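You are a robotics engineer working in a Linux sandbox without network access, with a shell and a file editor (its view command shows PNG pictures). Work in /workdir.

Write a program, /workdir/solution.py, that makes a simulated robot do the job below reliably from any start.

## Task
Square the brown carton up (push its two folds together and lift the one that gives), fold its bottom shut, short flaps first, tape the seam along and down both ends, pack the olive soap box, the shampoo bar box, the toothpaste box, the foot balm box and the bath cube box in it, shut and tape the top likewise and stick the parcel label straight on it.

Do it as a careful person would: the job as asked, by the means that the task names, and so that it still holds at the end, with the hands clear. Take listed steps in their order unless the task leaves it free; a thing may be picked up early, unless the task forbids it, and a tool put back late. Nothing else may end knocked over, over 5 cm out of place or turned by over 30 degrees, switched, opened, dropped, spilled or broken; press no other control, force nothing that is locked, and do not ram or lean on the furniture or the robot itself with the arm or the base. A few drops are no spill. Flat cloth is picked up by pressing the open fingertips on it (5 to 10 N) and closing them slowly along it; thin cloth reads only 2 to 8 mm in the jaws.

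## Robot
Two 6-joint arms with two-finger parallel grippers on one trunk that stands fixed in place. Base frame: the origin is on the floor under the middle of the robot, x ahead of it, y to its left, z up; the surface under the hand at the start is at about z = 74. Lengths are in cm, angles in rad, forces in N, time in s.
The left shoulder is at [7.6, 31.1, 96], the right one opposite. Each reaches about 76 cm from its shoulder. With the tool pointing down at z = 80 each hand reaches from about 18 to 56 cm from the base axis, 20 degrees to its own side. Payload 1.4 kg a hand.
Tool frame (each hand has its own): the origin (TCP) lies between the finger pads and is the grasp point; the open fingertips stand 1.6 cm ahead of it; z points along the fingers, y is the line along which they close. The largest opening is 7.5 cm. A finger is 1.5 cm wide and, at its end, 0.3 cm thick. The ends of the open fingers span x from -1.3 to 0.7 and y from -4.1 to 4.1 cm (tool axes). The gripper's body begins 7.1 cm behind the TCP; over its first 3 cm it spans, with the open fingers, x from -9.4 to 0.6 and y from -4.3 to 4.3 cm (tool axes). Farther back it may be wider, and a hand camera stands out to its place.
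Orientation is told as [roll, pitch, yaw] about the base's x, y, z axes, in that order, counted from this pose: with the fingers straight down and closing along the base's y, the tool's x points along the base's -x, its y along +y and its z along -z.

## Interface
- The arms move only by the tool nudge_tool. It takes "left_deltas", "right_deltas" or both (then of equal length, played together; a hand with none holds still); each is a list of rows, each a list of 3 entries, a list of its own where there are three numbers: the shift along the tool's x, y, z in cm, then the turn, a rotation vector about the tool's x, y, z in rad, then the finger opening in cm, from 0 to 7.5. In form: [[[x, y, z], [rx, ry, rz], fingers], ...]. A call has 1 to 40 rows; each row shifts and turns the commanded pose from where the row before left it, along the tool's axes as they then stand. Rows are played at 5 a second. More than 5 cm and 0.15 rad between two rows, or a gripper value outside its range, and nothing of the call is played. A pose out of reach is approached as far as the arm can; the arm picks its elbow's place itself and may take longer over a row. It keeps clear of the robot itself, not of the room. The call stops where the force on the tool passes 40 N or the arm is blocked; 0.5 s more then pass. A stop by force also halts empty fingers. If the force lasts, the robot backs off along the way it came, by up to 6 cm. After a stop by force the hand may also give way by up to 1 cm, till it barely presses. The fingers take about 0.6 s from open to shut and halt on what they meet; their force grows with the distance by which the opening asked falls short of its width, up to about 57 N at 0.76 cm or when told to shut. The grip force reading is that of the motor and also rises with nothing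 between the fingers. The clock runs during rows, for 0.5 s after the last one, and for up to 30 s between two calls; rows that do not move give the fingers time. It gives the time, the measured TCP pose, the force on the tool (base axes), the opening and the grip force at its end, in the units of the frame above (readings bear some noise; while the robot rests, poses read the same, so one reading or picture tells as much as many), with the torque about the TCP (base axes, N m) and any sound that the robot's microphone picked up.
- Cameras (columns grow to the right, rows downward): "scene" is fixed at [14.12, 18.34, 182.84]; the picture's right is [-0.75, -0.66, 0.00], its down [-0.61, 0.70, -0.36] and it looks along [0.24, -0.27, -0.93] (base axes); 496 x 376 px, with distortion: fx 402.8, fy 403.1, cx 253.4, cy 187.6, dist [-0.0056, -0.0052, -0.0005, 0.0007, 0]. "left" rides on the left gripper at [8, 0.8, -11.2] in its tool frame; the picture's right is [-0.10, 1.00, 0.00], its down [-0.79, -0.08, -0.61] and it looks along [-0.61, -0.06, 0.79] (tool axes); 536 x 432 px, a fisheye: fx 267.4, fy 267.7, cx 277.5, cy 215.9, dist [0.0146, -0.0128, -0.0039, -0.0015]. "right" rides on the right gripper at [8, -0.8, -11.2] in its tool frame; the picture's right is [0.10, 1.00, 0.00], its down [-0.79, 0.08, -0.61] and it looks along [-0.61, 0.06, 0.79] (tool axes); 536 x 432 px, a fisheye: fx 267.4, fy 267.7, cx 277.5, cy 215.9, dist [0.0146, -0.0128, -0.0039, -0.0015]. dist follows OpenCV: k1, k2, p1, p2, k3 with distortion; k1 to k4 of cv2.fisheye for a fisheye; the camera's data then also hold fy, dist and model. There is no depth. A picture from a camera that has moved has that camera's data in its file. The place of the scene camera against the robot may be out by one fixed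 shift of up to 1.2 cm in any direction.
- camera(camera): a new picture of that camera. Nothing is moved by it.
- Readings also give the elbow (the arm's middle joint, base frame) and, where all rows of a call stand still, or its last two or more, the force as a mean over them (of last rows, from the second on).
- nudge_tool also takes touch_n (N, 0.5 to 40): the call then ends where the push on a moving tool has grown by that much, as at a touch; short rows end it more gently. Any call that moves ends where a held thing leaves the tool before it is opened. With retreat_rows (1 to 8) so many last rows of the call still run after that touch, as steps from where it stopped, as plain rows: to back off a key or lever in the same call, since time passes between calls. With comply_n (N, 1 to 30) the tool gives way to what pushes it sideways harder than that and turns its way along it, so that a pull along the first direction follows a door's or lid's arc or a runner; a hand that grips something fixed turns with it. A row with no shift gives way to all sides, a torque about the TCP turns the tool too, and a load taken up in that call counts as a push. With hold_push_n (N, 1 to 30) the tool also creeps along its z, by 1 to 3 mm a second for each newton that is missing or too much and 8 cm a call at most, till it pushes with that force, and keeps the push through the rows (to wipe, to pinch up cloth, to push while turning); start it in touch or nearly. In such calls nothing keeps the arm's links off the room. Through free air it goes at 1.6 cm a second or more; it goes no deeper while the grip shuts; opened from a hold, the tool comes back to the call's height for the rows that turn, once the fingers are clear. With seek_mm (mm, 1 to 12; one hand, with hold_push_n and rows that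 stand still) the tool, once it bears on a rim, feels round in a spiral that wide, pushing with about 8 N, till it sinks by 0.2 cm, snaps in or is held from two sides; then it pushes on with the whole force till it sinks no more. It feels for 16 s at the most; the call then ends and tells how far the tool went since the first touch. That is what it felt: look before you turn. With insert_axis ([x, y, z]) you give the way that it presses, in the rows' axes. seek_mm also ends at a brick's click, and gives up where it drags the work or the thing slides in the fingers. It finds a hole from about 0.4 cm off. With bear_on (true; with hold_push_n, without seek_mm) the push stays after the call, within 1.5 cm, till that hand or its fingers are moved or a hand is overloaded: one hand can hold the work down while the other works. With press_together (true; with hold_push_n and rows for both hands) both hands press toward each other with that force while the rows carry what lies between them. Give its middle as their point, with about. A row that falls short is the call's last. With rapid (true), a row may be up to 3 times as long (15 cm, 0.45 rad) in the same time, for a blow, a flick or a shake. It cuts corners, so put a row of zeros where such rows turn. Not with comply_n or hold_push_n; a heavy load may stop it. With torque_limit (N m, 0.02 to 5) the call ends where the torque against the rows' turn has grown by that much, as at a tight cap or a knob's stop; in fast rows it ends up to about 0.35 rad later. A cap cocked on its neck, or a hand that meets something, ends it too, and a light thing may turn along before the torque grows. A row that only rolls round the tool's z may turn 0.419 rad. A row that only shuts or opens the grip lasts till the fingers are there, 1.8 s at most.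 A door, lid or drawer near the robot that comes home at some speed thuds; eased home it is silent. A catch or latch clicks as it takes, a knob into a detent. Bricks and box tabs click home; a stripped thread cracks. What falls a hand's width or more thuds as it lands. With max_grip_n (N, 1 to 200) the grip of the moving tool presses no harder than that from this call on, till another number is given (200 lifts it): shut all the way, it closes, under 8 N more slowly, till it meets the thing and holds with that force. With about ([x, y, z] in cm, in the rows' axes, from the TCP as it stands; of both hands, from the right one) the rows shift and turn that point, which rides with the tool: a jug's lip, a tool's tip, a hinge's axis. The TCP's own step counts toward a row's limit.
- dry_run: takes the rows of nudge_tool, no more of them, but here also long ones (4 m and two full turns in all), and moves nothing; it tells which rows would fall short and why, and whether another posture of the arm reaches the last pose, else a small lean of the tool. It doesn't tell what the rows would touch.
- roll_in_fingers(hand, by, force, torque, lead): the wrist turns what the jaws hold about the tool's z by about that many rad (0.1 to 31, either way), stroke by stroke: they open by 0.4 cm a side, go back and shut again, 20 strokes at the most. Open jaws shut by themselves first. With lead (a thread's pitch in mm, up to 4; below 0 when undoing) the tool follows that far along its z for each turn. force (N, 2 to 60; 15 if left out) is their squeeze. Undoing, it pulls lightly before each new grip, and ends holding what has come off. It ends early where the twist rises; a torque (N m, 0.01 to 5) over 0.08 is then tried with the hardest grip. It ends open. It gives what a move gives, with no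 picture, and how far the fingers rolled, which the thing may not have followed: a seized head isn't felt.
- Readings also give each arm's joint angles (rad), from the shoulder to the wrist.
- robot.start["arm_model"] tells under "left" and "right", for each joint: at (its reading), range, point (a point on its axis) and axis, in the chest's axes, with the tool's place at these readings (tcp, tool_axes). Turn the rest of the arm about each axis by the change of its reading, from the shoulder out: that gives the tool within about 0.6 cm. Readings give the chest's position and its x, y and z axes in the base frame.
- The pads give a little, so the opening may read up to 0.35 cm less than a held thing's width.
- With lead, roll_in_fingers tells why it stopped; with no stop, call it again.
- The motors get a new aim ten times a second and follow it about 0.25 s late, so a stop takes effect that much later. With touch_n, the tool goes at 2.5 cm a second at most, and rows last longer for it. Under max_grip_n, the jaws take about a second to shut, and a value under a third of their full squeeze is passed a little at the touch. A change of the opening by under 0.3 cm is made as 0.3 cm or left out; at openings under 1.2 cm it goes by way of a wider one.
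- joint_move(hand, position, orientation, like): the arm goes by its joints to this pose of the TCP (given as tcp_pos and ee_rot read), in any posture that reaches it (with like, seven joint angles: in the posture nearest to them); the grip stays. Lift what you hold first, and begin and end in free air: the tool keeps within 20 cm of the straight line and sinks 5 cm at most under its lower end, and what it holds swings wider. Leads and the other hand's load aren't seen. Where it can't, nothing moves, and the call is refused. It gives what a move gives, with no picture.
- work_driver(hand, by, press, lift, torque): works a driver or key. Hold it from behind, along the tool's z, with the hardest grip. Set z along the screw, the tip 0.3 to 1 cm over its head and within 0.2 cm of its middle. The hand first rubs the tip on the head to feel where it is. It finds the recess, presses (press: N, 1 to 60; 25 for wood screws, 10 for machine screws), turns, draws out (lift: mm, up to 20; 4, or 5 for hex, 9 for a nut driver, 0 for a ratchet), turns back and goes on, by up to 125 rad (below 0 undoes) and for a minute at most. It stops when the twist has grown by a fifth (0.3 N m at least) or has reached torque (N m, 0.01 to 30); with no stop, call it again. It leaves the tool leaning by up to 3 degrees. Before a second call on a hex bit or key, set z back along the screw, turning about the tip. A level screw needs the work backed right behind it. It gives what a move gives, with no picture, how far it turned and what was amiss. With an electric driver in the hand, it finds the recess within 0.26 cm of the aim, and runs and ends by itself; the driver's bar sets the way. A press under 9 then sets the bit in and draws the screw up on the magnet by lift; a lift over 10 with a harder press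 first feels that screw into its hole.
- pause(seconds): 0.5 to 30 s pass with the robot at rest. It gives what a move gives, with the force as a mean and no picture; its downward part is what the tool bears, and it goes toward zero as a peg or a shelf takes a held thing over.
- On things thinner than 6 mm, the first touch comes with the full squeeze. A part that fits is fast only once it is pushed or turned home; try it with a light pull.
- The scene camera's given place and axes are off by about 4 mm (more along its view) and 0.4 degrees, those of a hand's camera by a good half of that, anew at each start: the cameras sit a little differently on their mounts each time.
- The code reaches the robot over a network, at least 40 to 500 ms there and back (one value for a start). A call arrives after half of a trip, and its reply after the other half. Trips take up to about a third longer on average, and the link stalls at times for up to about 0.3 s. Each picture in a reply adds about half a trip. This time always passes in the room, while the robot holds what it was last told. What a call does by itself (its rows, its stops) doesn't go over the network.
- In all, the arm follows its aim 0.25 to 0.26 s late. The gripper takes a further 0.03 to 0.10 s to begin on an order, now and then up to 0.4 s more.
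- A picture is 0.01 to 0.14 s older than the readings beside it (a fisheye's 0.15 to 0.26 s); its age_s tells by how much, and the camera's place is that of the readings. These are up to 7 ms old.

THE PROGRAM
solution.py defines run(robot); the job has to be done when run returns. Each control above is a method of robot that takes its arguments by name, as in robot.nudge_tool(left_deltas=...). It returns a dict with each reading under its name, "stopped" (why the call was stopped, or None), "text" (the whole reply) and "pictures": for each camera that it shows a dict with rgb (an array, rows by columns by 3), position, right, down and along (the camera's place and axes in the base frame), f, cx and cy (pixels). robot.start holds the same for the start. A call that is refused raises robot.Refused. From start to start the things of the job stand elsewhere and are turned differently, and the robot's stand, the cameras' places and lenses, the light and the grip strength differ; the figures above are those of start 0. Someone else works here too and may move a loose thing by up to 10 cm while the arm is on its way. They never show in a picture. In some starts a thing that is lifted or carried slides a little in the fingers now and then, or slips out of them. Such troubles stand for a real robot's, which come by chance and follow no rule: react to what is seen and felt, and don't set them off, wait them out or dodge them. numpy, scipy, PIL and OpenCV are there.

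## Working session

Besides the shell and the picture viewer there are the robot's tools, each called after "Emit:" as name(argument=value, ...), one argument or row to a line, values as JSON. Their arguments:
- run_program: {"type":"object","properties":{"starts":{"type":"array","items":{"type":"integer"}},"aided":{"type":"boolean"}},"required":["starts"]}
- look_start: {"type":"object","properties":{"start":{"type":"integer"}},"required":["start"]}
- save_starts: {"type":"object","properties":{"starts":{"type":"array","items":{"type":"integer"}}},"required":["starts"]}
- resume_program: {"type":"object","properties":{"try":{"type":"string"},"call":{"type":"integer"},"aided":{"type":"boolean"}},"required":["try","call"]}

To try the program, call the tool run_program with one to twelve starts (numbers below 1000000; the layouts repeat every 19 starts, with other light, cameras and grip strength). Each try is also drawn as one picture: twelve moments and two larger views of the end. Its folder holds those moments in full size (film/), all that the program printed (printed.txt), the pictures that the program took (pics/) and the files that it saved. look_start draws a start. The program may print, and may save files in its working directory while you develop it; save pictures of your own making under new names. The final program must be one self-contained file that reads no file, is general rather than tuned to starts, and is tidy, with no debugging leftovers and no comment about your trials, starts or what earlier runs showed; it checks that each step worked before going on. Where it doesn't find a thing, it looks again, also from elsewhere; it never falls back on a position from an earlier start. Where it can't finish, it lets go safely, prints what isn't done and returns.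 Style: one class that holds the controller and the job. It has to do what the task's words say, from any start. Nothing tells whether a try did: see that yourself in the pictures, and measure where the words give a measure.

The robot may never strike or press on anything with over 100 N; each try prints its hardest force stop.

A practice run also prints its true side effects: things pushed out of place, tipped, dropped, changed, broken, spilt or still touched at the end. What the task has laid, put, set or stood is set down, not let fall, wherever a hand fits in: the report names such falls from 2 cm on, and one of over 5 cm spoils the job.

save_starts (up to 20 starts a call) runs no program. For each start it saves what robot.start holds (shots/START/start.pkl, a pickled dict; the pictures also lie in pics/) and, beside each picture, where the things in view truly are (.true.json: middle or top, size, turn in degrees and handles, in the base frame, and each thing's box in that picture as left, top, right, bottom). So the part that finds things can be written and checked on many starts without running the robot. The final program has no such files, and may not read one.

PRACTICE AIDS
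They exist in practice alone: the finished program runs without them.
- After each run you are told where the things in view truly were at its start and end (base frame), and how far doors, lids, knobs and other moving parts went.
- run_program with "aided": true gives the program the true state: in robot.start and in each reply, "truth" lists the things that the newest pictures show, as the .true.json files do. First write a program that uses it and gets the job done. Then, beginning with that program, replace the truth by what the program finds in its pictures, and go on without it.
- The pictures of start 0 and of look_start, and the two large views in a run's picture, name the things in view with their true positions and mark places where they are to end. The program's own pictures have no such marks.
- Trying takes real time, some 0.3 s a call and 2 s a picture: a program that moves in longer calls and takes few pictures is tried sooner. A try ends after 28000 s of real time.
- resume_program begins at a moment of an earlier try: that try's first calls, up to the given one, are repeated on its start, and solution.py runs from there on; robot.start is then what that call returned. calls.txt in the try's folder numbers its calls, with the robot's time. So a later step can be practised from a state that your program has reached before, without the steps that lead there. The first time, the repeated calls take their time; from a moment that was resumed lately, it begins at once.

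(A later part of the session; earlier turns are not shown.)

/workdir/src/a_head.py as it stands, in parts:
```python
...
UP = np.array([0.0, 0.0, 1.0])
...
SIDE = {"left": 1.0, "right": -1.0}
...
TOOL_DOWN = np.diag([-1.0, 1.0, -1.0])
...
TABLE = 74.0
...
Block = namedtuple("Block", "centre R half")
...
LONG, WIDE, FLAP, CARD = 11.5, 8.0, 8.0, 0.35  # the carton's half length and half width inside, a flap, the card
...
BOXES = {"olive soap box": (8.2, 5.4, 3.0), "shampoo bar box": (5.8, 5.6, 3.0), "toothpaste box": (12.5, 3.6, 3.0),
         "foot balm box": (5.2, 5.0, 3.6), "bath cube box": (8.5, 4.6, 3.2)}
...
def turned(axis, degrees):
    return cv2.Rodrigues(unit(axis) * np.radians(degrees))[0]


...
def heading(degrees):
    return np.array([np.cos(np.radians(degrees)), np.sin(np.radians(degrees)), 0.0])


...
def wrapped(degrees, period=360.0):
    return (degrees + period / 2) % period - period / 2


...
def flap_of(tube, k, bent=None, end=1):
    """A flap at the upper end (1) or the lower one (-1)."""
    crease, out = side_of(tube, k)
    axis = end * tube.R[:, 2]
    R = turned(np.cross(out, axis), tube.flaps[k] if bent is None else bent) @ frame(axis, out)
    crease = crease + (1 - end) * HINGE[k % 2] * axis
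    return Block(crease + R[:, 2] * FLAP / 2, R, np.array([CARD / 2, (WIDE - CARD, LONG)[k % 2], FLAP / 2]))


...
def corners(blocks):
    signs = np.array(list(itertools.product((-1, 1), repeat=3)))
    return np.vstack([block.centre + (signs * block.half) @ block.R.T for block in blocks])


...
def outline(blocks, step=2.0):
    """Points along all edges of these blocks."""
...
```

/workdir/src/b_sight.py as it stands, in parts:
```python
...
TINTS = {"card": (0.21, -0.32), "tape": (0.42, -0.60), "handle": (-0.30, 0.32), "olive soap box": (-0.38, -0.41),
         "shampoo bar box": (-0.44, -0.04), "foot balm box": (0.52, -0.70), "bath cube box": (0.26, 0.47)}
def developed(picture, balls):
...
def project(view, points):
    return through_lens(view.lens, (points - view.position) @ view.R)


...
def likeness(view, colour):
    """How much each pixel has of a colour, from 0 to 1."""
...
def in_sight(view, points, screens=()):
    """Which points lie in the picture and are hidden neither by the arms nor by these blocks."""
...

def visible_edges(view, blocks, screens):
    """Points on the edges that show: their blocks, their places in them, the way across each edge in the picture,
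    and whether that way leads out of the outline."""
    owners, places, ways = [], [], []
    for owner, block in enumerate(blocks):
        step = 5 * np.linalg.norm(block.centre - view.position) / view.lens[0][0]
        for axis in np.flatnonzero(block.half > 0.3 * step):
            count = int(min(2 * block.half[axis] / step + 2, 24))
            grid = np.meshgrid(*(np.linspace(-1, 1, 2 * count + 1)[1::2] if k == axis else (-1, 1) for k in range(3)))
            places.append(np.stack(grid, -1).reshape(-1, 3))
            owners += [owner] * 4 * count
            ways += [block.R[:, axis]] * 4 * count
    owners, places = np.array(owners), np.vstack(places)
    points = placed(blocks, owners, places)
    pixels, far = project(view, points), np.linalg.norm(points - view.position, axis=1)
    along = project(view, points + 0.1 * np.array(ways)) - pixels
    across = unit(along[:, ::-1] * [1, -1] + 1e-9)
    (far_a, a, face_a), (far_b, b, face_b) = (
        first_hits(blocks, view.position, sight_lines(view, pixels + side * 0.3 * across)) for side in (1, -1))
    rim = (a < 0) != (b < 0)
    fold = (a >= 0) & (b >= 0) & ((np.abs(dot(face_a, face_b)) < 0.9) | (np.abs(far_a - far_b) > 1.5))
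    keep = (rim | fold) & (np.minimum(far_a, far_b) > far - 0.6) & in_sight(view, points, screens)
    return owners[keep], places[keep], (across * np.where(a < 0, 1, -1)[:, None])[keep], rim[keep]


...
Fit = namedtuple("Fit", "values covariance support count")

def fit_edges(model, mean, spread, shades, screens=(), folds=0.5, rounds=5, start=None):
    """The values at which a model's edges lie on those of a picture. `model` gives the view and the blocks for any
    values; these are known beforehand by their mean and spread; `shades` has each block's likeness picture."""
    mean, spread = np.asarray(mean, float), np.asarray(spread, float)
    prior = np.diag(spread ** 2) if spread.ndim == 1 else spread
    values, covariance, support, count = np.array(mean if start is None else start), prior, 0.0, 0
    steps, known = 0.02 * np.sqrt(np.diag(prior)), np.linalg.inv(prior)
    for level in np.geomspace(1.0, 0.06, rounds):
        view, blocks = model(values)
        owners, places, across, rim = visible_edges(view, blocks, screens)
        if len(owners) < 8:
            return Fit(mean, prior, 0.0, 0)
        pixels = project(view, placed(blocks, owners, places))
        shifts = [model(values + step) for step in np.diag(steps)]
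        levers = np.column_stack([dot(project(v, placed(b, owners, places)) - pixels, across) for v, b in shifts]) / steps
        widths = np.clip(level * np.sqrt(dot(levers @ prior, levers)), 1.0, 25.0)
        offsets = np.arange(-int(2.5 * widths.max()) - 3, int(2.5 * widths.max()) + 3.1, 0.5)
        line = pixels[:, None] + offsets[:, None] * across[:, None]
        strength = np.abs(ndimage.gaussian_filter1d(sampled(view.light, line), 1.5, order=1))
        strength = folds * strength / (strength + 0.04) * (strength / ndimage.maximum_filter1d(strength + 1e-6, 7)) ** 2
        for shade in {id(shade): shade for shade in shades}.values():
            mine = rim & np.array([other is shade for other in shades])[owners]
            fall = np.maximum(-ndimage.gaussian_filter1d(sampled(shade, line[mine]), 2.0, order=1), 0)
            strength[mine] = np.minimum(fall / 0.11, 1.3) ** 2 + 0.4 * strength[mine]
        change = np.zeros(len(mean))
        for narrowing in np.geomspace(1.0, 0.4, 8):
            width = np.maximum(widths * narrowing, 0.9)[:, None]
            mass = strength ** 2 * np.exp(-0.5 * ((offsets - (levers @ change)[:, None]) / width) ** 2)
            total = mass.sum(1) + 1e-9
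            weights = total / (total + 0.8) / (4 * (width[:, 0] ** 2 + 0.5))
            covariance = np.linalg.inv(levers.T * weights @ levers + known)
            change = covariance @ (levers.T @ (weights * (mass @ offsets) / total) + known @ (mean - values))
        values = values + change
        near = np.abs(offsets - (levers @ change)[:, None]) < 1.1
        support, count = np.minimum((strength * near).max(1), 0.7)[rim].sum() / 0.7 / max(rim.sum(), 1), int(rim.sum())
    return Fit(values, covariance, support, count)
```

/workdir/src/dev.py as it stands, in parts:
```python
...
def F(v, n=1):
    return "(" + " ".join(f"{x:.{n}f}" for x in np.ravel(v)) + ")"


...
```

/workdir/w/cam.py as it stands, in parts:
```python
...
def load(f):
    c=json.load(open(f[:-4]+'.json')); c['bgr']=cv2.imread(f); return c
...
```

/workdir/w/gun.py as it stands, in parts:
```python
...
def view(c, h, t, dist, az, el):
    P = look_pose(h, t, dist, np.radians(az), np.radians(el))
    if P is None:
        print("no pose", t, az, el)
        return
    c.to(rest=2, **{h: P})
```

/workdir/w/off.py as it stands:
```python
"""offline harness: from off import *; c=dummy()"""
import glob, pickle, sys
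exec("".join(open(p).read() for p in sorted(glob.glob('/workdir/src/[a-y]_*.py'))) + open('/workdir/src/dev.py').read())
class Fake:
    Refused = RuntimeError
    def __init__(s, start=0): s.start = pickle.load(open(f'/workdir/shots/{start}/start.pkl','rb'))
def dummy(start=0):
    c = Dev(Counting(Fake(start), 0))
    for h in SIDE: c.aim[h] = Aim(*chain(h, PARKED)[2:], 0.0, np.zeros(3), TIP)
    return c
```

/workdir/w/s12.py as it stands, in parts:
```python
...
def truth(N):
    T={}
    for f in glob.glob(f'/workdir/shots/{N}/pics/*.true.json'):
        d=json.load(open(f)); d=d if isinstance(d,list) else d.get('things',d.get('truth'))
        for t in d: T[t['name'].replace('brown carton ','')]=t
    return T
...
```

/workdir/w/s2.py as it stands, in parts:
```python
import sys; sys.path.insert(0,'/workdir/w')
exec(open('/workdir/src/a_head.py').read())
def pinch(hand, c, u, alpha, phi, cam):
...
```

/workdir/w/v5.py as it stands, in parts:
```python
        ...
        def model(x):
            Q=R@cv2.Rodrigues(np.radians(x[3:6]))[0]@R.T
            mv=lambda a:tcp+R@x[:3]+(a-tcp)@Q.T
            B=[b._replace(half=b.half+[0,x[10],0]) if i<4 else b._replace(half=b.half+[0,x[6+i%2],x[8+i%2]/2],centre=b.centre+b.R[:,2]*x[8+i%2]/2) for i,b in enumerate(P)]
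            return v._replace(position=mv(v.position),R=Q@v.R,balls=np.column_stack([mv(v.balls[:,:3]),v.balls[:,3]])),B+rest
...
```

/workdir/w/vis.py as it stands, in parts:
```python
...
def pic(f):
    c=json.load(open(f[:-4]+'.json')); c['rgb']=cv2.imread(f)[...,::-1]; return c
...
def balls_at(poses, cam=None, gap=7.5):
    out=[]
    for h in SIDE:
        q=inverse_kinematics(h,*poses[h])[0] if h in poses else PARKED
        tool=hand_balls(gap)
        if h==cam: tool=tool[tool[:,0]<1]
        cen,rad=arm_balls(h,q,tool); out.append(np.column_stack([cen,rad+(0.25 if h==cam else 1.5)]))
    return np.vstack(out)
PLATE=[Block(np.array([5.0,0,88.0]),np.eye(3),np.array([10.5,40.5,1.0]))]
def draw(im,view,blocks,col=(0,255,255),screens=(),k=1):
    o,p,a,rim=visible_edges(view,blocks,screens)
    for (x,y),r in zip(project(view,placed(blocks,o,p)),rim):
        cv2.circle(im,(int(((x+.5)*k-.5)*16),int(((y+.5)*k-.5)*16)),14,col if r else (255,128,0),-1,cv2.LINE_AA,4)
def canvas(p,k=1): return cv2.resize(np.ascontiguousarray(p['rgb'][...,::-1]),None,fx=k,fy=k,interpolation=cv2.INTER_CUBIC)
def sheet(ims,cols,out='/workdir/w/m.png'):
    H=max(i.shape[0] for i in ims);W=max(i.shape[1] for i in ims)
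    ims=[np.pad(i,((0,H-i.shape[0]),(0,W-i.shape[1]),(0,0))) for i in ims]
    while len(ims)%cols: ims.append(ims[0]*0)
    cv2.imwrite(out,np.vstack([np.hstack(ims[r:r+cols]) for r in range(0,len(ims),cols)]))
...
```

```bash
cd /workdir && python3 - <<'EOF'
s=open('src/a_head.py').read()
s=s.replace("np.array([CARD / 2, (WIDE - CARD, LONG)[k % 2], FLAP / 2])","np.array([CARD / 2, (WIDE, LONG)[k % 2] - CARD, FLAP / 2])")
open('src/a_head.py','w').write(s)
EOF
cat >> src/b_sight.py <<'EOF'


def level_block(x, y, z, size, yaw=0.0):
    return Block(np.array([x, y, z], float), turned(UP, yaw), np.array(size, float) / 2)


def moved(blocks, x, y, yaw):
    R = turned(UP, yaw)
    return [Block(R @ block.centre + [x, y, 0], R @ block.R, block.half) for block in blocks]


def looks_of(name):
    """A thing's parts by colour, from the lowest up, as it lies at the origin."""
    if name in BOXES:
        return [(name if name in TINTS else "white", [level_block(0, 0, TABLE + BOXES[name][2] / 2, BOXES[name])])]
    if name == "gun":
        roll = [level_block(3.7, 1.05, 76.9, (10.1, 2.7, 4.9), yaw) for yaw in range(0, 180, 30)]
        return [("handle", [level_block(-8.9, -1.66, 76.9, (12.8, 2.3, 3.4))]), ("tape", roll)]
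    if name == "feeder":
        return [("dark", [level_block(2.6, 0, 77.7, (11.8, 12, 7.4))]), ("white", [level_block(0, 0, 81.5, LABEL)])]
    if name == "leaflet":
        return [("white", [level_block(2, 0, 76.0, (5, 42, 0.1))])]
    return [("card", [level_block(0, 0, 74.5, (39, 26, 1.0))])]


def from_above(view, image, z, middle, reach, screens):
    """A picture laid onto a level plane, three pixels a centimetre, and where that plane is in sight."""
    across = np.arange(-reach, reach, 1 / 3)
    points = np.stack(np.broadcast_arrays(middle[0] + across, middle[1] + across[:, None], z), -1)
    seen = in_sight(view, points[1::3, 1::3].reshape(-1, 3), screens).reshape(len(points[1::3]), -1)
    seen = cv2.resize(seen.astype(np.float32), points.shape[:2], interpolation=cv2.INTER_NEAREST)
    return cv2.remap(image.astype(np.float32), project(view, points).astype(np.float32), None, cv2.INTER_LINEAR), seen


def search(view, parts, middle, reach, yaws, screens):
    """Where a thing's parts best match a picture: how well, and the thing's x, y and yaw."""
    layers = []
    for colour, blocks in parts:
        shade, seen = from_above(view, likeness(view, colour), corners(blocks)[:, 2].max(), middle, reach, screens)
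        layers.append((shade * seen, seen))
    radius = int(3 * np.linalg.norm(corners([b for _, blocks in parts for b in blocks])[:, :2], axis=1).max()) + 6
    found = []
    for yaw in yaws:
        score, covered = 0, np.zeros((2 * radius + 1,) * 2, np.uint8)
        for (_, blocks), (shade, seen) in list(zip(parts, layers))[::-1]:
            inside = np.zeros_like(covered)
            for block in moved(blocks, 0, 0, yaw):
                cv2.fillConvexPoly(inside, cv2.convexHull(np.int32(8 * (3 * corners([block])[:, :2] + radius))), 1, shift=3)
            ring = cv2.dilate(inside, cv2.getStructuringElement(cv2.MORPH_ELLIPSE, (11, 11))) - inside
            for sign, kernel in ((1, inside & ~covered), (-1, ring & ~covered)):
                total, weight = (cv2.filter2D(layer, -1, np.float32(kernel / kernel.sum()), borderType=cv2.BORDER_CONSTANT)
                                 for layer in (shade, seen))
                score = score + sign * (total + 0.02 * (1 - sign)) / (weight + 0.04) * np.clip(2.5 * weight, 0, 1)
            covered |= inside
        row, column = np.unravel_index(score.argmax(), score.shape)
        found.append((float(score.max()) / len(parts), middle[0] - reach + column / 3, middle[1] - reach + row / 3, yaw))
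    return max(found)


def table_outline(view):
    """The corners of what shows of the table."""
    grey = (np.abs(cv2.GaussianBlur(view.tint, (0, 0), 1.5)).max(-1) < 0.035) & (np.abs(view.light + 0.1) < 0.38)
    shade, seen = from_above(view, grey, TABLE, (45, -10), 70, ())
    regions = ndimage.label(ndimage.binary_opening(shade * seen > 0.5, iterations=5))[0]
    largest = regions == 1 + np.bincount(regions.ravel())[1:].argmax()
    return cv2.convexHull(np.float32(np.argwhere(largest)[:, ::-1] / 3 + [45 - 70, -10 - 70]))
EOF
sed -i 's/^GUN_HALF = .*/&\nLABEL = (11.4, 7.6, 0.02)/' src/a_head.py
cat > w/v6.py <<'EOF'
from vis import *
from s12 import truth
YAWS={"gun":range(0,360,10),"feeder":range(-90,91,10),"leaflet":range(-70,71,5),"flat":range(-175,1,5)}
ims=[]; E={}
for N in range(19):
    T=truth(N); st=pickle.load(open(f'/workdir/shots/{N}/start.pkl','rb'))
    poses={h:(np.array(st[h+'_tcp_pos']),Rotation.from_euler("xyz",st[h+"_ee_rot"]).as_matrix()@TOOL_DOWN) for h in SIDE}
    p=st['pictures']['scene']; v=developed(p,balls_at(poses)); im=canvas(p); out=[]; t0=time.time(); errs={}
    for name in (*BOXES,"gun","feeder","leaflet","flat"):
        parts=looks_of(name)
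        s,x,y,yaw=search(v,parts,(45,-10),66,YAWS.get(name,range(0,180,12)),PLATE)
        blocks=[b for _,B in parts for b in B]; shades=[L for c,B in parts for L in [likeness(v,c)]*len(B)]
        if name=="leaflet": fit=Fit(np.array([x,y,yaw]),0,0,0)
        else: fit=fit_edges(lambda u:(v,moved(blocks,*u)),[x,y,yaw],[.6,.6,5],shades,PLATE,rounds=4)
        draw(im,v,moved(blocks,*fit.values),screens=PLATE)
        t=T.get({"gun":"blue tape gun","feeder":"parcel label","flat":"brown carton"}.get(name,name))
        e=None
        if t:
            c=np.array(t['centre'])+(8*heading(t['yaw']) if name=="flat" else 0)
            e=np.r_[fit.values[:2]-c[:2],wrapped(fit.values[2]-t['yaw']-90*(name=="feeder"),90 if name in("shampoo bar box","foot balm box") else 180 if name in BOXES else 360)]
        errs[name]=(s,fit.support,e,fit.values)
    med=np.median([e[:2] for _,_,e,_ in errs.values() if e is not None],0)
    print(N,F(med),'%.1fs'%(time.time()-t0),*[f"{k[:4]} {s:.2f}/{u:.2f} {F(e-[*med,0]) if e is not None else F(val,0)}" for k,(s,u,e,val) in errs.items()])
    H=table_outline(v)[:,0]; cv2.polylines(im,[np.int32(project(v,np.c_[H,np.full(len(H),74)]))],True,(0,0,255))
    ims.append(cv2.resize(im,None,fx=.76,fy=.76,interpolation=cv2.INTER_AREA))
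sheet(ims,5)
EOF
cd w; python3 v6.py
```

```text
0 (1.1 -0.2) 7.1s oliv 0.53/0.93 (-0.1 0.1 -0.2) sham 0.50/0.94 (0.0 0.0 -2.3) toot 0.74/0.94 (0.5 -0.1 -2.1) foot 0.75/1.00 (-0.0 -0.0 -0.5) bath 0.45/0.90 (0.1 0.1 1.7) gun 0.39/0.45 (-1.1 2.3 14.3) feed 0.47/0.87 (0.3 -0.3 -1.0) leaf 0.49/0.00 (95 -38 65) flat 0.77/0.99 (-0.1 -0.4 0.5)
1 (0.3 -0.6) 7.4s oliv 0.05/0.22 (3.3 0.2 75.2) sham 0.57/0.82 (-0.4 0.5 1.1) toot 0.50/0.74 (17.8 -55.0 87.9) foot 0.71/0.96 (-0.1 0.0 -0.8) bath 0.47/0.92 (-0.0 0.1 0.4) gun 0.13/0.15 (56 -7 183) feed 0.58/0.87 (0.0 -0.5 1.2) leaf 0.49/0.00 (74 -29 70) flat 0.79/0.81 (1.1 -0.1 1.8)
2 (-0.2 -0.3) 7.3s oliv 0.49/0.86 (-0.1 0.0 3.0) sham 0.52/0.95 (0.0 0.2 -0.9) toot 0.74/0.96 (0.1 0.0 -1.5) foot 0.70/0.90 (-0.1 -0.0 -1.8) bath 0.48/0.95 (0.2 0.0 -3.3) gun 0.41/0.26 (45 -36 29) feed 0.45/0.92 (0.0 -0.9 -0.4) leaf 0.46/0.00 (92 -23 60) flat 0.76/0.98 (-0.1 -0.5 0.5)
3 (1.4 -1.2) 7.4s oliv 0.52/0.84 (0.0 0.1 0.8) sham 0.52/0.96 (-0.1 -0.1 -2.5) toot 0.77/0.94 (0.2 0.1 -0.0) foot 0.72/1.00 (-0.1 0.0 2.8) bath 0.46/0.88 (-0.0 0.0 -4.6) gun 0.24/0.52 (2.6 -0.3 46.7) feed 0.50/0.78 (0.2 -0.2 0.6) leaf 0.42/0.00 (86 26 -70) flat 0.79/0.91 (-0.2 -0.0 -0.3)
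4 (1.2 0.6) 7.3s oliv 0.49/0.94 (-0.3 0.3 0.3) sham 0.00/0.00 (-26.9 -10.4 -3.0) toot 0.67/0.94 (0.1 0.3 2.5) foot 0.37/0.34 (13.2 -79.4 -35.0) bath 0.45/0.96 (0.2 0.3 -1.0) gun 0.38/0.97 (49 -53 15) feed 0.48/0.85 (-0.2 -0.2 -0.4) leaf 0.38/0.00 (92 26 -70) flat 0.72/0.93 (0.0 0.0 0.5)
5 (-0.3 -0.7) 7.2s oliv 0.47/0.90 (0.1 0.0 3.0) sham 0.49/0.90 (-0.2 -0.3 1.6) toot 0.80/0.78 (-0.1 0.3 1.9) foot 0.71/1.00 (-0.1 0.0 0.4) bath 0.45/0.97 (-0.3 -0.0 -0.1) gun 0.16/0.21 (21.6 54.4 167.3) feed 0.51/0.86 (0.4 -0.1 0.0) leaf 0.40/0.00 (104 -3 0) flat 0.79/0.94 (0.1 -0.3 0.5)
6 (-0.0 0.1) 7.5s oliv 0.49/0.85 (0.0 0.0 1.4) sham 0.50/0.89 (0.1 -0.0 2.9) toot 0.72/0.93 (0.1 0.0 0.3) foot 0.71/0.95 (-0.3 0.0 -1.8) bath 0.48/0.88 (0.1 -0.0 -2.6) gun 0.14/0.17 (69 -12 125) feed 0.46/0.77 (-0.2 0.1 0.9) leaf 0.42/0.00 (102 -13 0) flat 0.77/1.00 (-0.1 -0.0 0.4)
7 (0.0 0.5) 7.3s oliv 0.37/0.90 (-0.2 -0.0 -1.1) sham 0.52/0.89 (0.0 0.2 -1.4) toot 0.45/0.54 (20.5 -14.9 -78.3) foot 0.73/0.95 (-0.3 0.1 0.6) bath 0.46/0.93 (0.0 0.3 5.5) gun 0.14/0.28 (57 9 174) feed 0.35/0.61 (1.6 -1.9 83.2) leaf 0.40/0.00 (84 -25 65) flat 0.75/0.99 (-0.4 0.0 -0.8)
8 (1.0 -0.2) 7.5s oliv 0.45/0.91 (0.3 0.0 2.0) sham 0.50/0.95 (0.0 0.1 0.5) toot 0.72/0.99 (-0.2 0.3 -0.8) foot 0.71/0.96 (-0.1 -0.3 0.8) bath 0.45/0.96 (0.2 0.2 -2.8) gun 0.20/0.39 (50 -21 40) feed 0.46/0.86 (0.3 -0.6 1.4) leaf 0.40/0.00 (84 -31 70) flat 0.73/0.91 (-0.3 -0.2 -1.3)
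9 (0.4 -0.2) 7.2s oliv 0.45/0.96 (0.0 0.2 0.5) sham 0.52/0.94 (-0.0 0.1 -0.8) toot 0.50/0.71 (24.7 -70.8 -59.8) foot 0.72/1.00 (-0.2 0.2 1.0) bath 0.00/0.00 (-26.3 -84.4 -62.0) gun 0.37/0.97 (47 -49 12) feed 0.45/0.84 (0.0 0.0 1.2) leaf 0.42/0.00 (88 -25 70) flat 0.69/0.99 (0.1 -0.1 0.7)
10 (-0.8 0.2) 7.5s oliv 0.44/0.87 (0.3 0.0 2.9) sham 0.57/0.52 (0.0 -0.0 -1.5) toot 0.67/0.96 (-0.2 -0.1 1.8) foot 0.72/0.91 (-0.1 0.1 -5.1) bath 0.47/0.93 (-0.0 0.1 3.6) gun 0.43/0.49 (51 -52 21) feed 0.45/0.90 (0.5 0.0 -0.0) leaf 0.51/0.00 (98 -36 65) flat 0.76/0.98 (0.4 -0.5 1.3)
11 (0.3 0.8) 7.4s oliv 0.48/0.91 (-0.1 0.1 0.8) sham 0.00/0.00 (-54.0 16.4 -16.0) toot 0.47/0.63 (40.5 -36.0 -4.3) foot 0.74/0.96 (-0.0 0.0 -2.6) bath 0.40/0.85 (0.1 0.0 -2.9) gun 0.20/0.98 (0.0 -0.5 -1.5) feed 0.46/0.77 (0.1 -0.3 1.0) leaf 0.41/0.00 (95 -2 5) flat 0.75/1.00 (40 -6 -108)
12 (0.4 -0.3) 7.3s oliv 0.00/0.00 (-10.6 2.2 -25.0) sham 0.47/0.90 (0.0 0.5 5.5) toot 0.47/0.61 (51.5 -7.0 66.3) foot 0.74/0.97 (0.1 0.0 -1.8) bath 0.00/0.00 (-53.3 -59.9 -33.0) gun 0.26/0.99 (36 -44 10) feed 0.44/0.79 (0.0 -0.2 -0.6) leaf 0.42/0.00 (85 -28 70) flat 0.74/1.00 (-0.3 0.4 1.7)
13 (-0.4 1.1) 7.7s oliv 0.50/0.92 (0.0 -0.1 -3.5) sham 0.52/0.94 (0.0 0.0 0.5) toot 0.66/0.89 (0.1 -0.0 -2.0) foot 0.67/0.96 (-0.2 0.4 5.0) bath 0.49/0.95 (-0.0 0.2 0.1) gun 0.25/0.32 (56 -46 102) feed 0.46/0.88 (-0.1 0.3 -0.1) leaf 0.43/0.00 (87 -26 60) flat 0.84/0.97 (0.1 -0.1 1.2)
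14 (-0.7 0.5) 7.7s oliv 0.47/0.93 (0.1 -0.0 -2.7) sham 0.50/0.85 (0.1 0.0 -5.6) toot 0.76/0.90 (-0.0 0.1 0.9) foot 0.73/0.98 (-0.2 0.0 4.7) bath 0.49/0.96 (0.0 0.1 -0.8) gun 0.15/0.22 (59 -13 176) feed 0.38/0.38 (2.0 -0.4 91.0) leaf 0.46/0.00 (83 -32 70) flat 0.76/0.96 (-0.2 -0.1 0.2)
15 (-0.1 -0.6) 7.8s oliv 0.45/0.95 (0.0 -0.2 -3.4) sham 0.50/0.94 (-0.1 0.0 -0.4) toot 0.72/0.95 (-0.0 0.2 2.4) foot 0.72/0.00 (-61.0 -50.1 1.0) bath 0.46/0.91 (0.0 0.0 2.9) gun 0.17/0.00 (12 -50 180) feed 0.27/0.05 (39.8 20.0 10.2) leaf 0.50/0.00 (80 -41 45) flat 0.74/1.00 (0.0 -0.2 1.7)
16 (0.3 0.2) 7.9s oliv 0.41/0.93 (0.1 0.2 2.1) sham 0.50/0.75 (-0.3 -0.5 10.5) toot 0.75/0.81 (0.2 0.4 -2.2) foot 0.36/0.84 (22.0 -67.4 32.2) bath 0.45/0.91 (-0.1 -0.0 0.6) gun 0.15/1.00 (56 -50 61) feed 0.55/0.64 (-0.2 0.0 0.6) leaf 0.43/0.00 (96 39 -60) flat 0.84/0.98 (51 -0 -79)
17 (0.6 -0.3) 7.6s oliv 0.50/0.86 (0.0 0.1 -1.2) sham 0.49/0.90 (-0.0 0.0 1.8) toot 0.73/0.91 (0.2 0.1 0.3) foot 0.74/1.00 (-0.1 0.0 -0.6) bath 0.43/0.91 (0.1 -0.0 1.5) gun 0.21/0.81 (39 -49 173) feed 0.44/0.77 (-0.1 -0.0 -0.3) leaf 0.45/0.00 (93 -32 60) flat 0.80/0.98 (0.0 -0.2 0.7)
18 (-0.2 0.8) 7.7s oliv 0.43/0.81 (-0.3 0.4 2.1) sham 0.45/0.90 (0.2 0.1 1.0) toot 0.56/1.00 (29.8 -66.6 -14.1) foot 0.74/1.00 (0.0 -0.2 1.0) bath 0.45/0.84 (0.1 0.0 3.3) gun 0.39/0.95 (31 -59 9) feed 0.30/0.41 (-5.1 93.1 -0.7) leaf 0.35/0.00 (64 -32 70) flat 0.81/0.98 (-0.1 -0.1 -0.6)
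```

```bash
cd /workdir && python3 - <<'EOF'
s=open('src/b_sight.py').read()
s=s.replace('''def visible_edges(view, blocks, screens):
    """Points on the edges that show: their blocks, their places in them, the way across each edge in the picture,
    and whether that way leads out of the outline."""''','''def visible_edges(view, blocks, colours, screens):
    """Points on the edges that show: their blocks, their places in them, the way across each edge in the picture,
    and whether that way leads out of the block's colour."""''')
s=s.replace('''    rim = (a < 0) != (b < 0)
''','''    kinds = np.array([*colours, ""])
    rim = (kinds[a] == kinds[owners]) != (kinds[b] == kinds[owners])
''')
s=s.replace("(across * np.where(a < 0, 1, -1)[:, None])[keep]","(across * np.where(kinds[a] == kinds[owners], -1, 1)[:, None])[keep]")
s=s.replace('''def fit_edges(model, mean, spread, shades, screens=(), folds=0.5, rounds=5, start=None):
    """The values at which a model's edges lie on those of a picture. `model` gives the view and the blocks for any
    values; these are known beforehand by their mean and spread; `shades` has each block's likeness picture."""
    mean, spread = np.asarray(mean, float), np.asarray(spread, float)
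    prior = np.diag(spread ** 2) if spread.ndim == 1 else spread
    values, covariance, support, count = np.array(mean if start is None else start), prior, 0.0, 0
''','''def fit_edges(model, colours, mean, spread, screens=(), folds=0.5, rounds=5):
    """The values at which a model's edges lie on those of a picture. `model` gives the view and blocks of these
    colours for any values, which are known beforehand by their mean and spread."""
    values = mean = np.asarray(mean, float)
    prior, shades = np.diag(np.square(spread)), {colour: likeness(model(mean)[0], colour) for colour in set(colours)}
''')
s=s.replace("owners, places, across, rim = visible_edges(view, blocks, screens)","owners, places, across, rim = visible_edges(view, blocks, colours, screens)")
s=s.replace('''        for shade in {id(shade): shade for shade in shades}.values():
            mine = rim & np.array([other is shade for other in shades])[owners]
''','''        for colour, shade in shades.items():
            mine = rim & (np.array(colours)[owners] == colour)
''')
s=s.replace("/ (4 * (width[:, 0] ** 2 + 0.5))","/ (1.5 * (width[:, 0] ** 2 + 0.2))")
s=s.replace('''        roll = [level_block(3.7, 1.05, 76.9, (10.1, 2.7, 4.9), yaw) for yaw in range(0, 180, 30)]
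        return [("handle", [level_block(-8.9, -1.66, 76.9, (12.8, 2.3, 3.4))]), ("tape", roll)]
''','''        roll, hub = ([level_block(3.7, 1.05, 76.9, (wide, 0.27 * wide, high), yaw) for yaw in range(0, 180, 30)]
                     for wide, high in ((10.3, 4.9), (6.0, 5.3)))
        return [("handle", [level_block(-8.9, -1.66, 76.9, (12.8, 2.3, 3.4))]), ("tape", roll), ("handle", hub)]
''')
s=s.replace('''        return [("white", [level_block(2, 0, 76.0, (5, 42, 0.1))])]''','''        return [("white", [level_block(x, 0, TABLE + 1.4 * x, (4.8, 42, 0.1))]) for x in (2.4, 7.2, 12.0, 16.8)]''')
open('src/b_sight.py','w').write(s)
s=open('w/vis.py').read()
s=s.replace("def draw(im,view,blocks,col=(0,255,255),screens=(),k=1):\n    o,p,a,rim=visible_edges(view,blocks,screens)","def draw(im,view,blocks,colours=None,col=(0,255,255),screens=(),k=1):\n    o,p,a,rim=visible_edges(view,blocks,colours or ['x']*len(blocks),screens)")
open('w/vis.py','w').write(s)
s=open('w/v6.py').read()
s=s.replace("shades=[L for c,B in parts for L in [likeness(v,c)]*len(B)]","cols=[c for c,B in parts for _ in B]").replace("[x,y,yaw],[.6,.6,5],shades,","cols,[x,y,yaw],[.7,.7,8],").replace("draw(im,v,moved(blocks,*fit.values),","draw(im,v,moved(blocks,*fit.values),cols,")
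s=s.replace("for N in range(19):","for N in eval(sys.argv[1]):").replace("p=st['pictures']['scene']; v=developed(p,balls_at(poses))","f=f'/workdir/runs/072_start{N}/pics/002_scene.png'; p=st['pictures']['scene']\n    if os.path.exists(f): p=pic(f); poses={}\n    v=developed(p,balls_at(poses))")
s=s.replace("fx=.76,fy=.76,interpolation=cv2.INTER_AREA","fx=1,fy=1").replace("sheet(ims,5)","sheet(ims,4)")
open('w/v6.py','w').write(s)
EOF
cd w; python3 v6.py 0,4,5,18,2,3,9,11,12,15,16,17
```

```text
0 (1.2 -0.2) 10.6s oliv 0.52/0.93 (-0.1 0.1 0.3) sham 0.49/0.94 (0.1 0.1 -0.7) toot 0.76/1.00 (0.5 -0.0 -1.8) foot 0.75/1.00 (-0.1 0.0 0.3) bath 0.45/0.91 (0.1 0.1 -0.3) gun 0.57/1.00 (-0.1 -0.6 -1.4) feed 0.46/0.93 (0.1 -0.4 -0.1) leaf 0.28/0.00 (74 -10 0) flat 0.77/0.99 (-0.2 -0.3 0.5)
4 (1.1 0.9) 10.7s oliv 0.45/0.90 (-0.2 -0.0 -0.2) sham 0.47/0.88 (0.1 0.2 0.3) toot 0.75/0.97 (0.3 0.0 0.2) foot 0.68/0.97 (0.0 0.4 -0.8) bath 0.46/0.97 (0.4 0.0 -0.8) gun 0.60/0.97 (50 -54 15) feed 0.50/0.90 (-0.0 -0.7 -0.1) leaf 0.26/0.00 (72 -1 5) flat 0.74/0.91 (-0.1 -0.4 0.8)
5 (-0.3 -0.9) 10.4s oliv 0.47/0.90 (0.0 0.1 0.8) sham 0.49/0.92 (-0.3 -0.0 1.1) toot 0.80/0.94 (-0.0 0.7 0.7) foot 0.71/1.00 (-0.1 0.2 1.2) bath 0.45/0.52 (-0.3 -1.0 -29.6) gun 0.57/0.97 (0.3 -0.2 0.9) feed 0.53/0.93 (0.4 0.0 0.1) leaf 0.30/0.00 (73 -5 5) flat 0.79/0.94 (0.1 -0.1 0.5)
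18 (-0.1 0.6) 10.6s oliv 0.43/0.81 (-0.4 0.7 1.8) sham 0.45/0.89 (0.2 0.3 1.0) toot 0.49/0.62 (30.5 -66.3 -15.1) foot 0.74/1.00 (0.0 0.0 0.8) bath 0.45/0.88 (0.0 0.2 0.1) gun 0.60/0.97 (31 -59 9) feed 0.44/0.92 (-0.2 -0.4 -0.2) leaf 0.27/0.00 (57 -13 0) flat 0.84/0.98 (-0.1 -0.1 -0.3)
2 (-0.1 -0.3) 10.4s oliv 0.49/0.84 (-0.1 0.0 0.9) sham 0.52/0.94 (0.0 0.3 -1.5) toot 0.74/0.96 (0.1 0.0 -1.2) foot 0.70/0.90 (-0.1 -0.1 -1.4) bath 0.48/0.95 (0.2 0.0 -1.5) gun 0.51/1.00 (46 -40 8) feed 0.45/0.96 (0.0 -0.9 -0.4) leaf 0.27/0.00 (74 6 0) flat 0.76/0.98 (-0.2 -0.5 0.5)
3 (1.4 -1.1) 9.6s oliv 0.52/0.86 (0.0 0.1 -0.1) sham 0.52/0.96 (-0.0 -0.0 -0.9) toot 0.77/0.94 (0.3 0.0 -0.1) foot 0.72/1.00 (0.0 0.1 2.1) bath 0.46/0.92 (0.1 0.1 -2.9) gun 0.16/0.99 (-0.2 -0.3 1.5) feed 0.50/0.88 (-0.0 -0.2 -0.4) leaf 0.31/0.00 (65 1 0) flat 0.79/0.91 (-0.2 -0.1 -0.3)
9 (0.4 -0.2) 10.4s oliv 0.45/0.97 (0.0 0.2 0.9) sham 0.52/0.94 (-0.0 0.1 -0.8) toot 0.50/0.65 (24.8 -70.8 -60.1) foot 0.72/1.00 (-0.2 0.2 0.7) bath 0.00/0.00 (-26.3 -84.4 -62.0) gun 0.59/0.97 (47 -49 12) feed 0.45/0.91 (0.0 0.0 0.7) leaf 0.19/0.00 (67 1 0) flat 0.69/0.99 (0.0 -0.1 0.7)
11 (0.3 0.7) 10.7s oliv 0.48/0.91 (-0.2 0.2 -0.1) sham 0.00/0.00 (-54.0 16.6 -16.0) toot 0.47/0.81 (40.6 -36.0 -5.3) foot 0.74/0.97 (0.0 0.2 -1.9) bath 0.40/0.86 (0.1 0.0 0.2) gun 0.50/1.00 (-0.1 -0.3 -2.1) feed 0.46/0.90 (0.1 -0.2 0.5) leaf 0.27/0.00 (65 9 5) flat 0.75/1.00 (40 -6 -108)
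12 (0.4 -0.4) 10.2s oliv 0.00/0.00 (-10.7 2.2 -25.0) sham 0.47/0.91 (0.0 0.5 3.0) toot 0.47/0.67 (52.3 -6.9 67.5) foot 0.74/0.97 (0.1 0.0 1.5) bath 0.00/0.00 (-53.3 -59.8 -33.0) gun 0.52/1.00 (36 -44 11) feed 0.44/0.89 (0.0 -0.2 0.1) leaf 0.16/0.00 (13 51 -65) flat 0.74/1.00 (-0.3 0.4 1.4)
15 (-0.1 -0.7) 10.4s oliv 0.45/0.95 (0.1 -0.2 -1.0) sham 0.50/0.90 (-0.0 0.0 1.2) toot 0.72/1.00 (0.0 0.2 1.0) foot 0.72/0.00 (-61.0 -50.0 1.0) bath 0.46/0.91 (0.0 0.0 1.5) gun 0.08/0.08 (6 -46 300) feed 0.27/0.38 (39.6 19.9 14.3) leaf 0.19/0.00 (52 -36 -45) flat 0.74/1.00 (-0.1 -0.2 1.4)
16 (0.3 0.4) 10.5s oliv 0.41/0.93 (0.1 0.1 0.6) sham 0.50/0.87 (-0.2 -0.0 6.2) toot 0.75/0.81 (0.1 0.2 -1.9) foot 0.36/0.82 (22.1 -67.8 30.3) bath 0.45/0.92 (-0.1 0.0 -0.3) gun 0.13/1.00 (54 -47 3) feed 0.55/0.86 (-0.2 -0.0 0.1) leaf 0.32/0.00 (77 9 5) flat 0.84/0.98 (51 -0 -79)
17 (0.6 -0.3) 10.3s oliv 0.50/0.85 (0.1 0.2 -0.4) sham 0.49/0.91 (-0.0 0.0 1.7) toot 0.73/0.91 (0.2 0.1 -0.3) foot 0.74/1.00 (-0.0 -0.0 1.7) bath 0.43/0.92 (0.1 0.0 1.1) gun 0.39/0.98 (49 -44 287) feed 0.44/0.89 (-0.0 -0.1 -0.0) leaf 0.29/0.00 (91 -5 0) flat 0.80/0.98 (0.0 -0.2 0.7)
```

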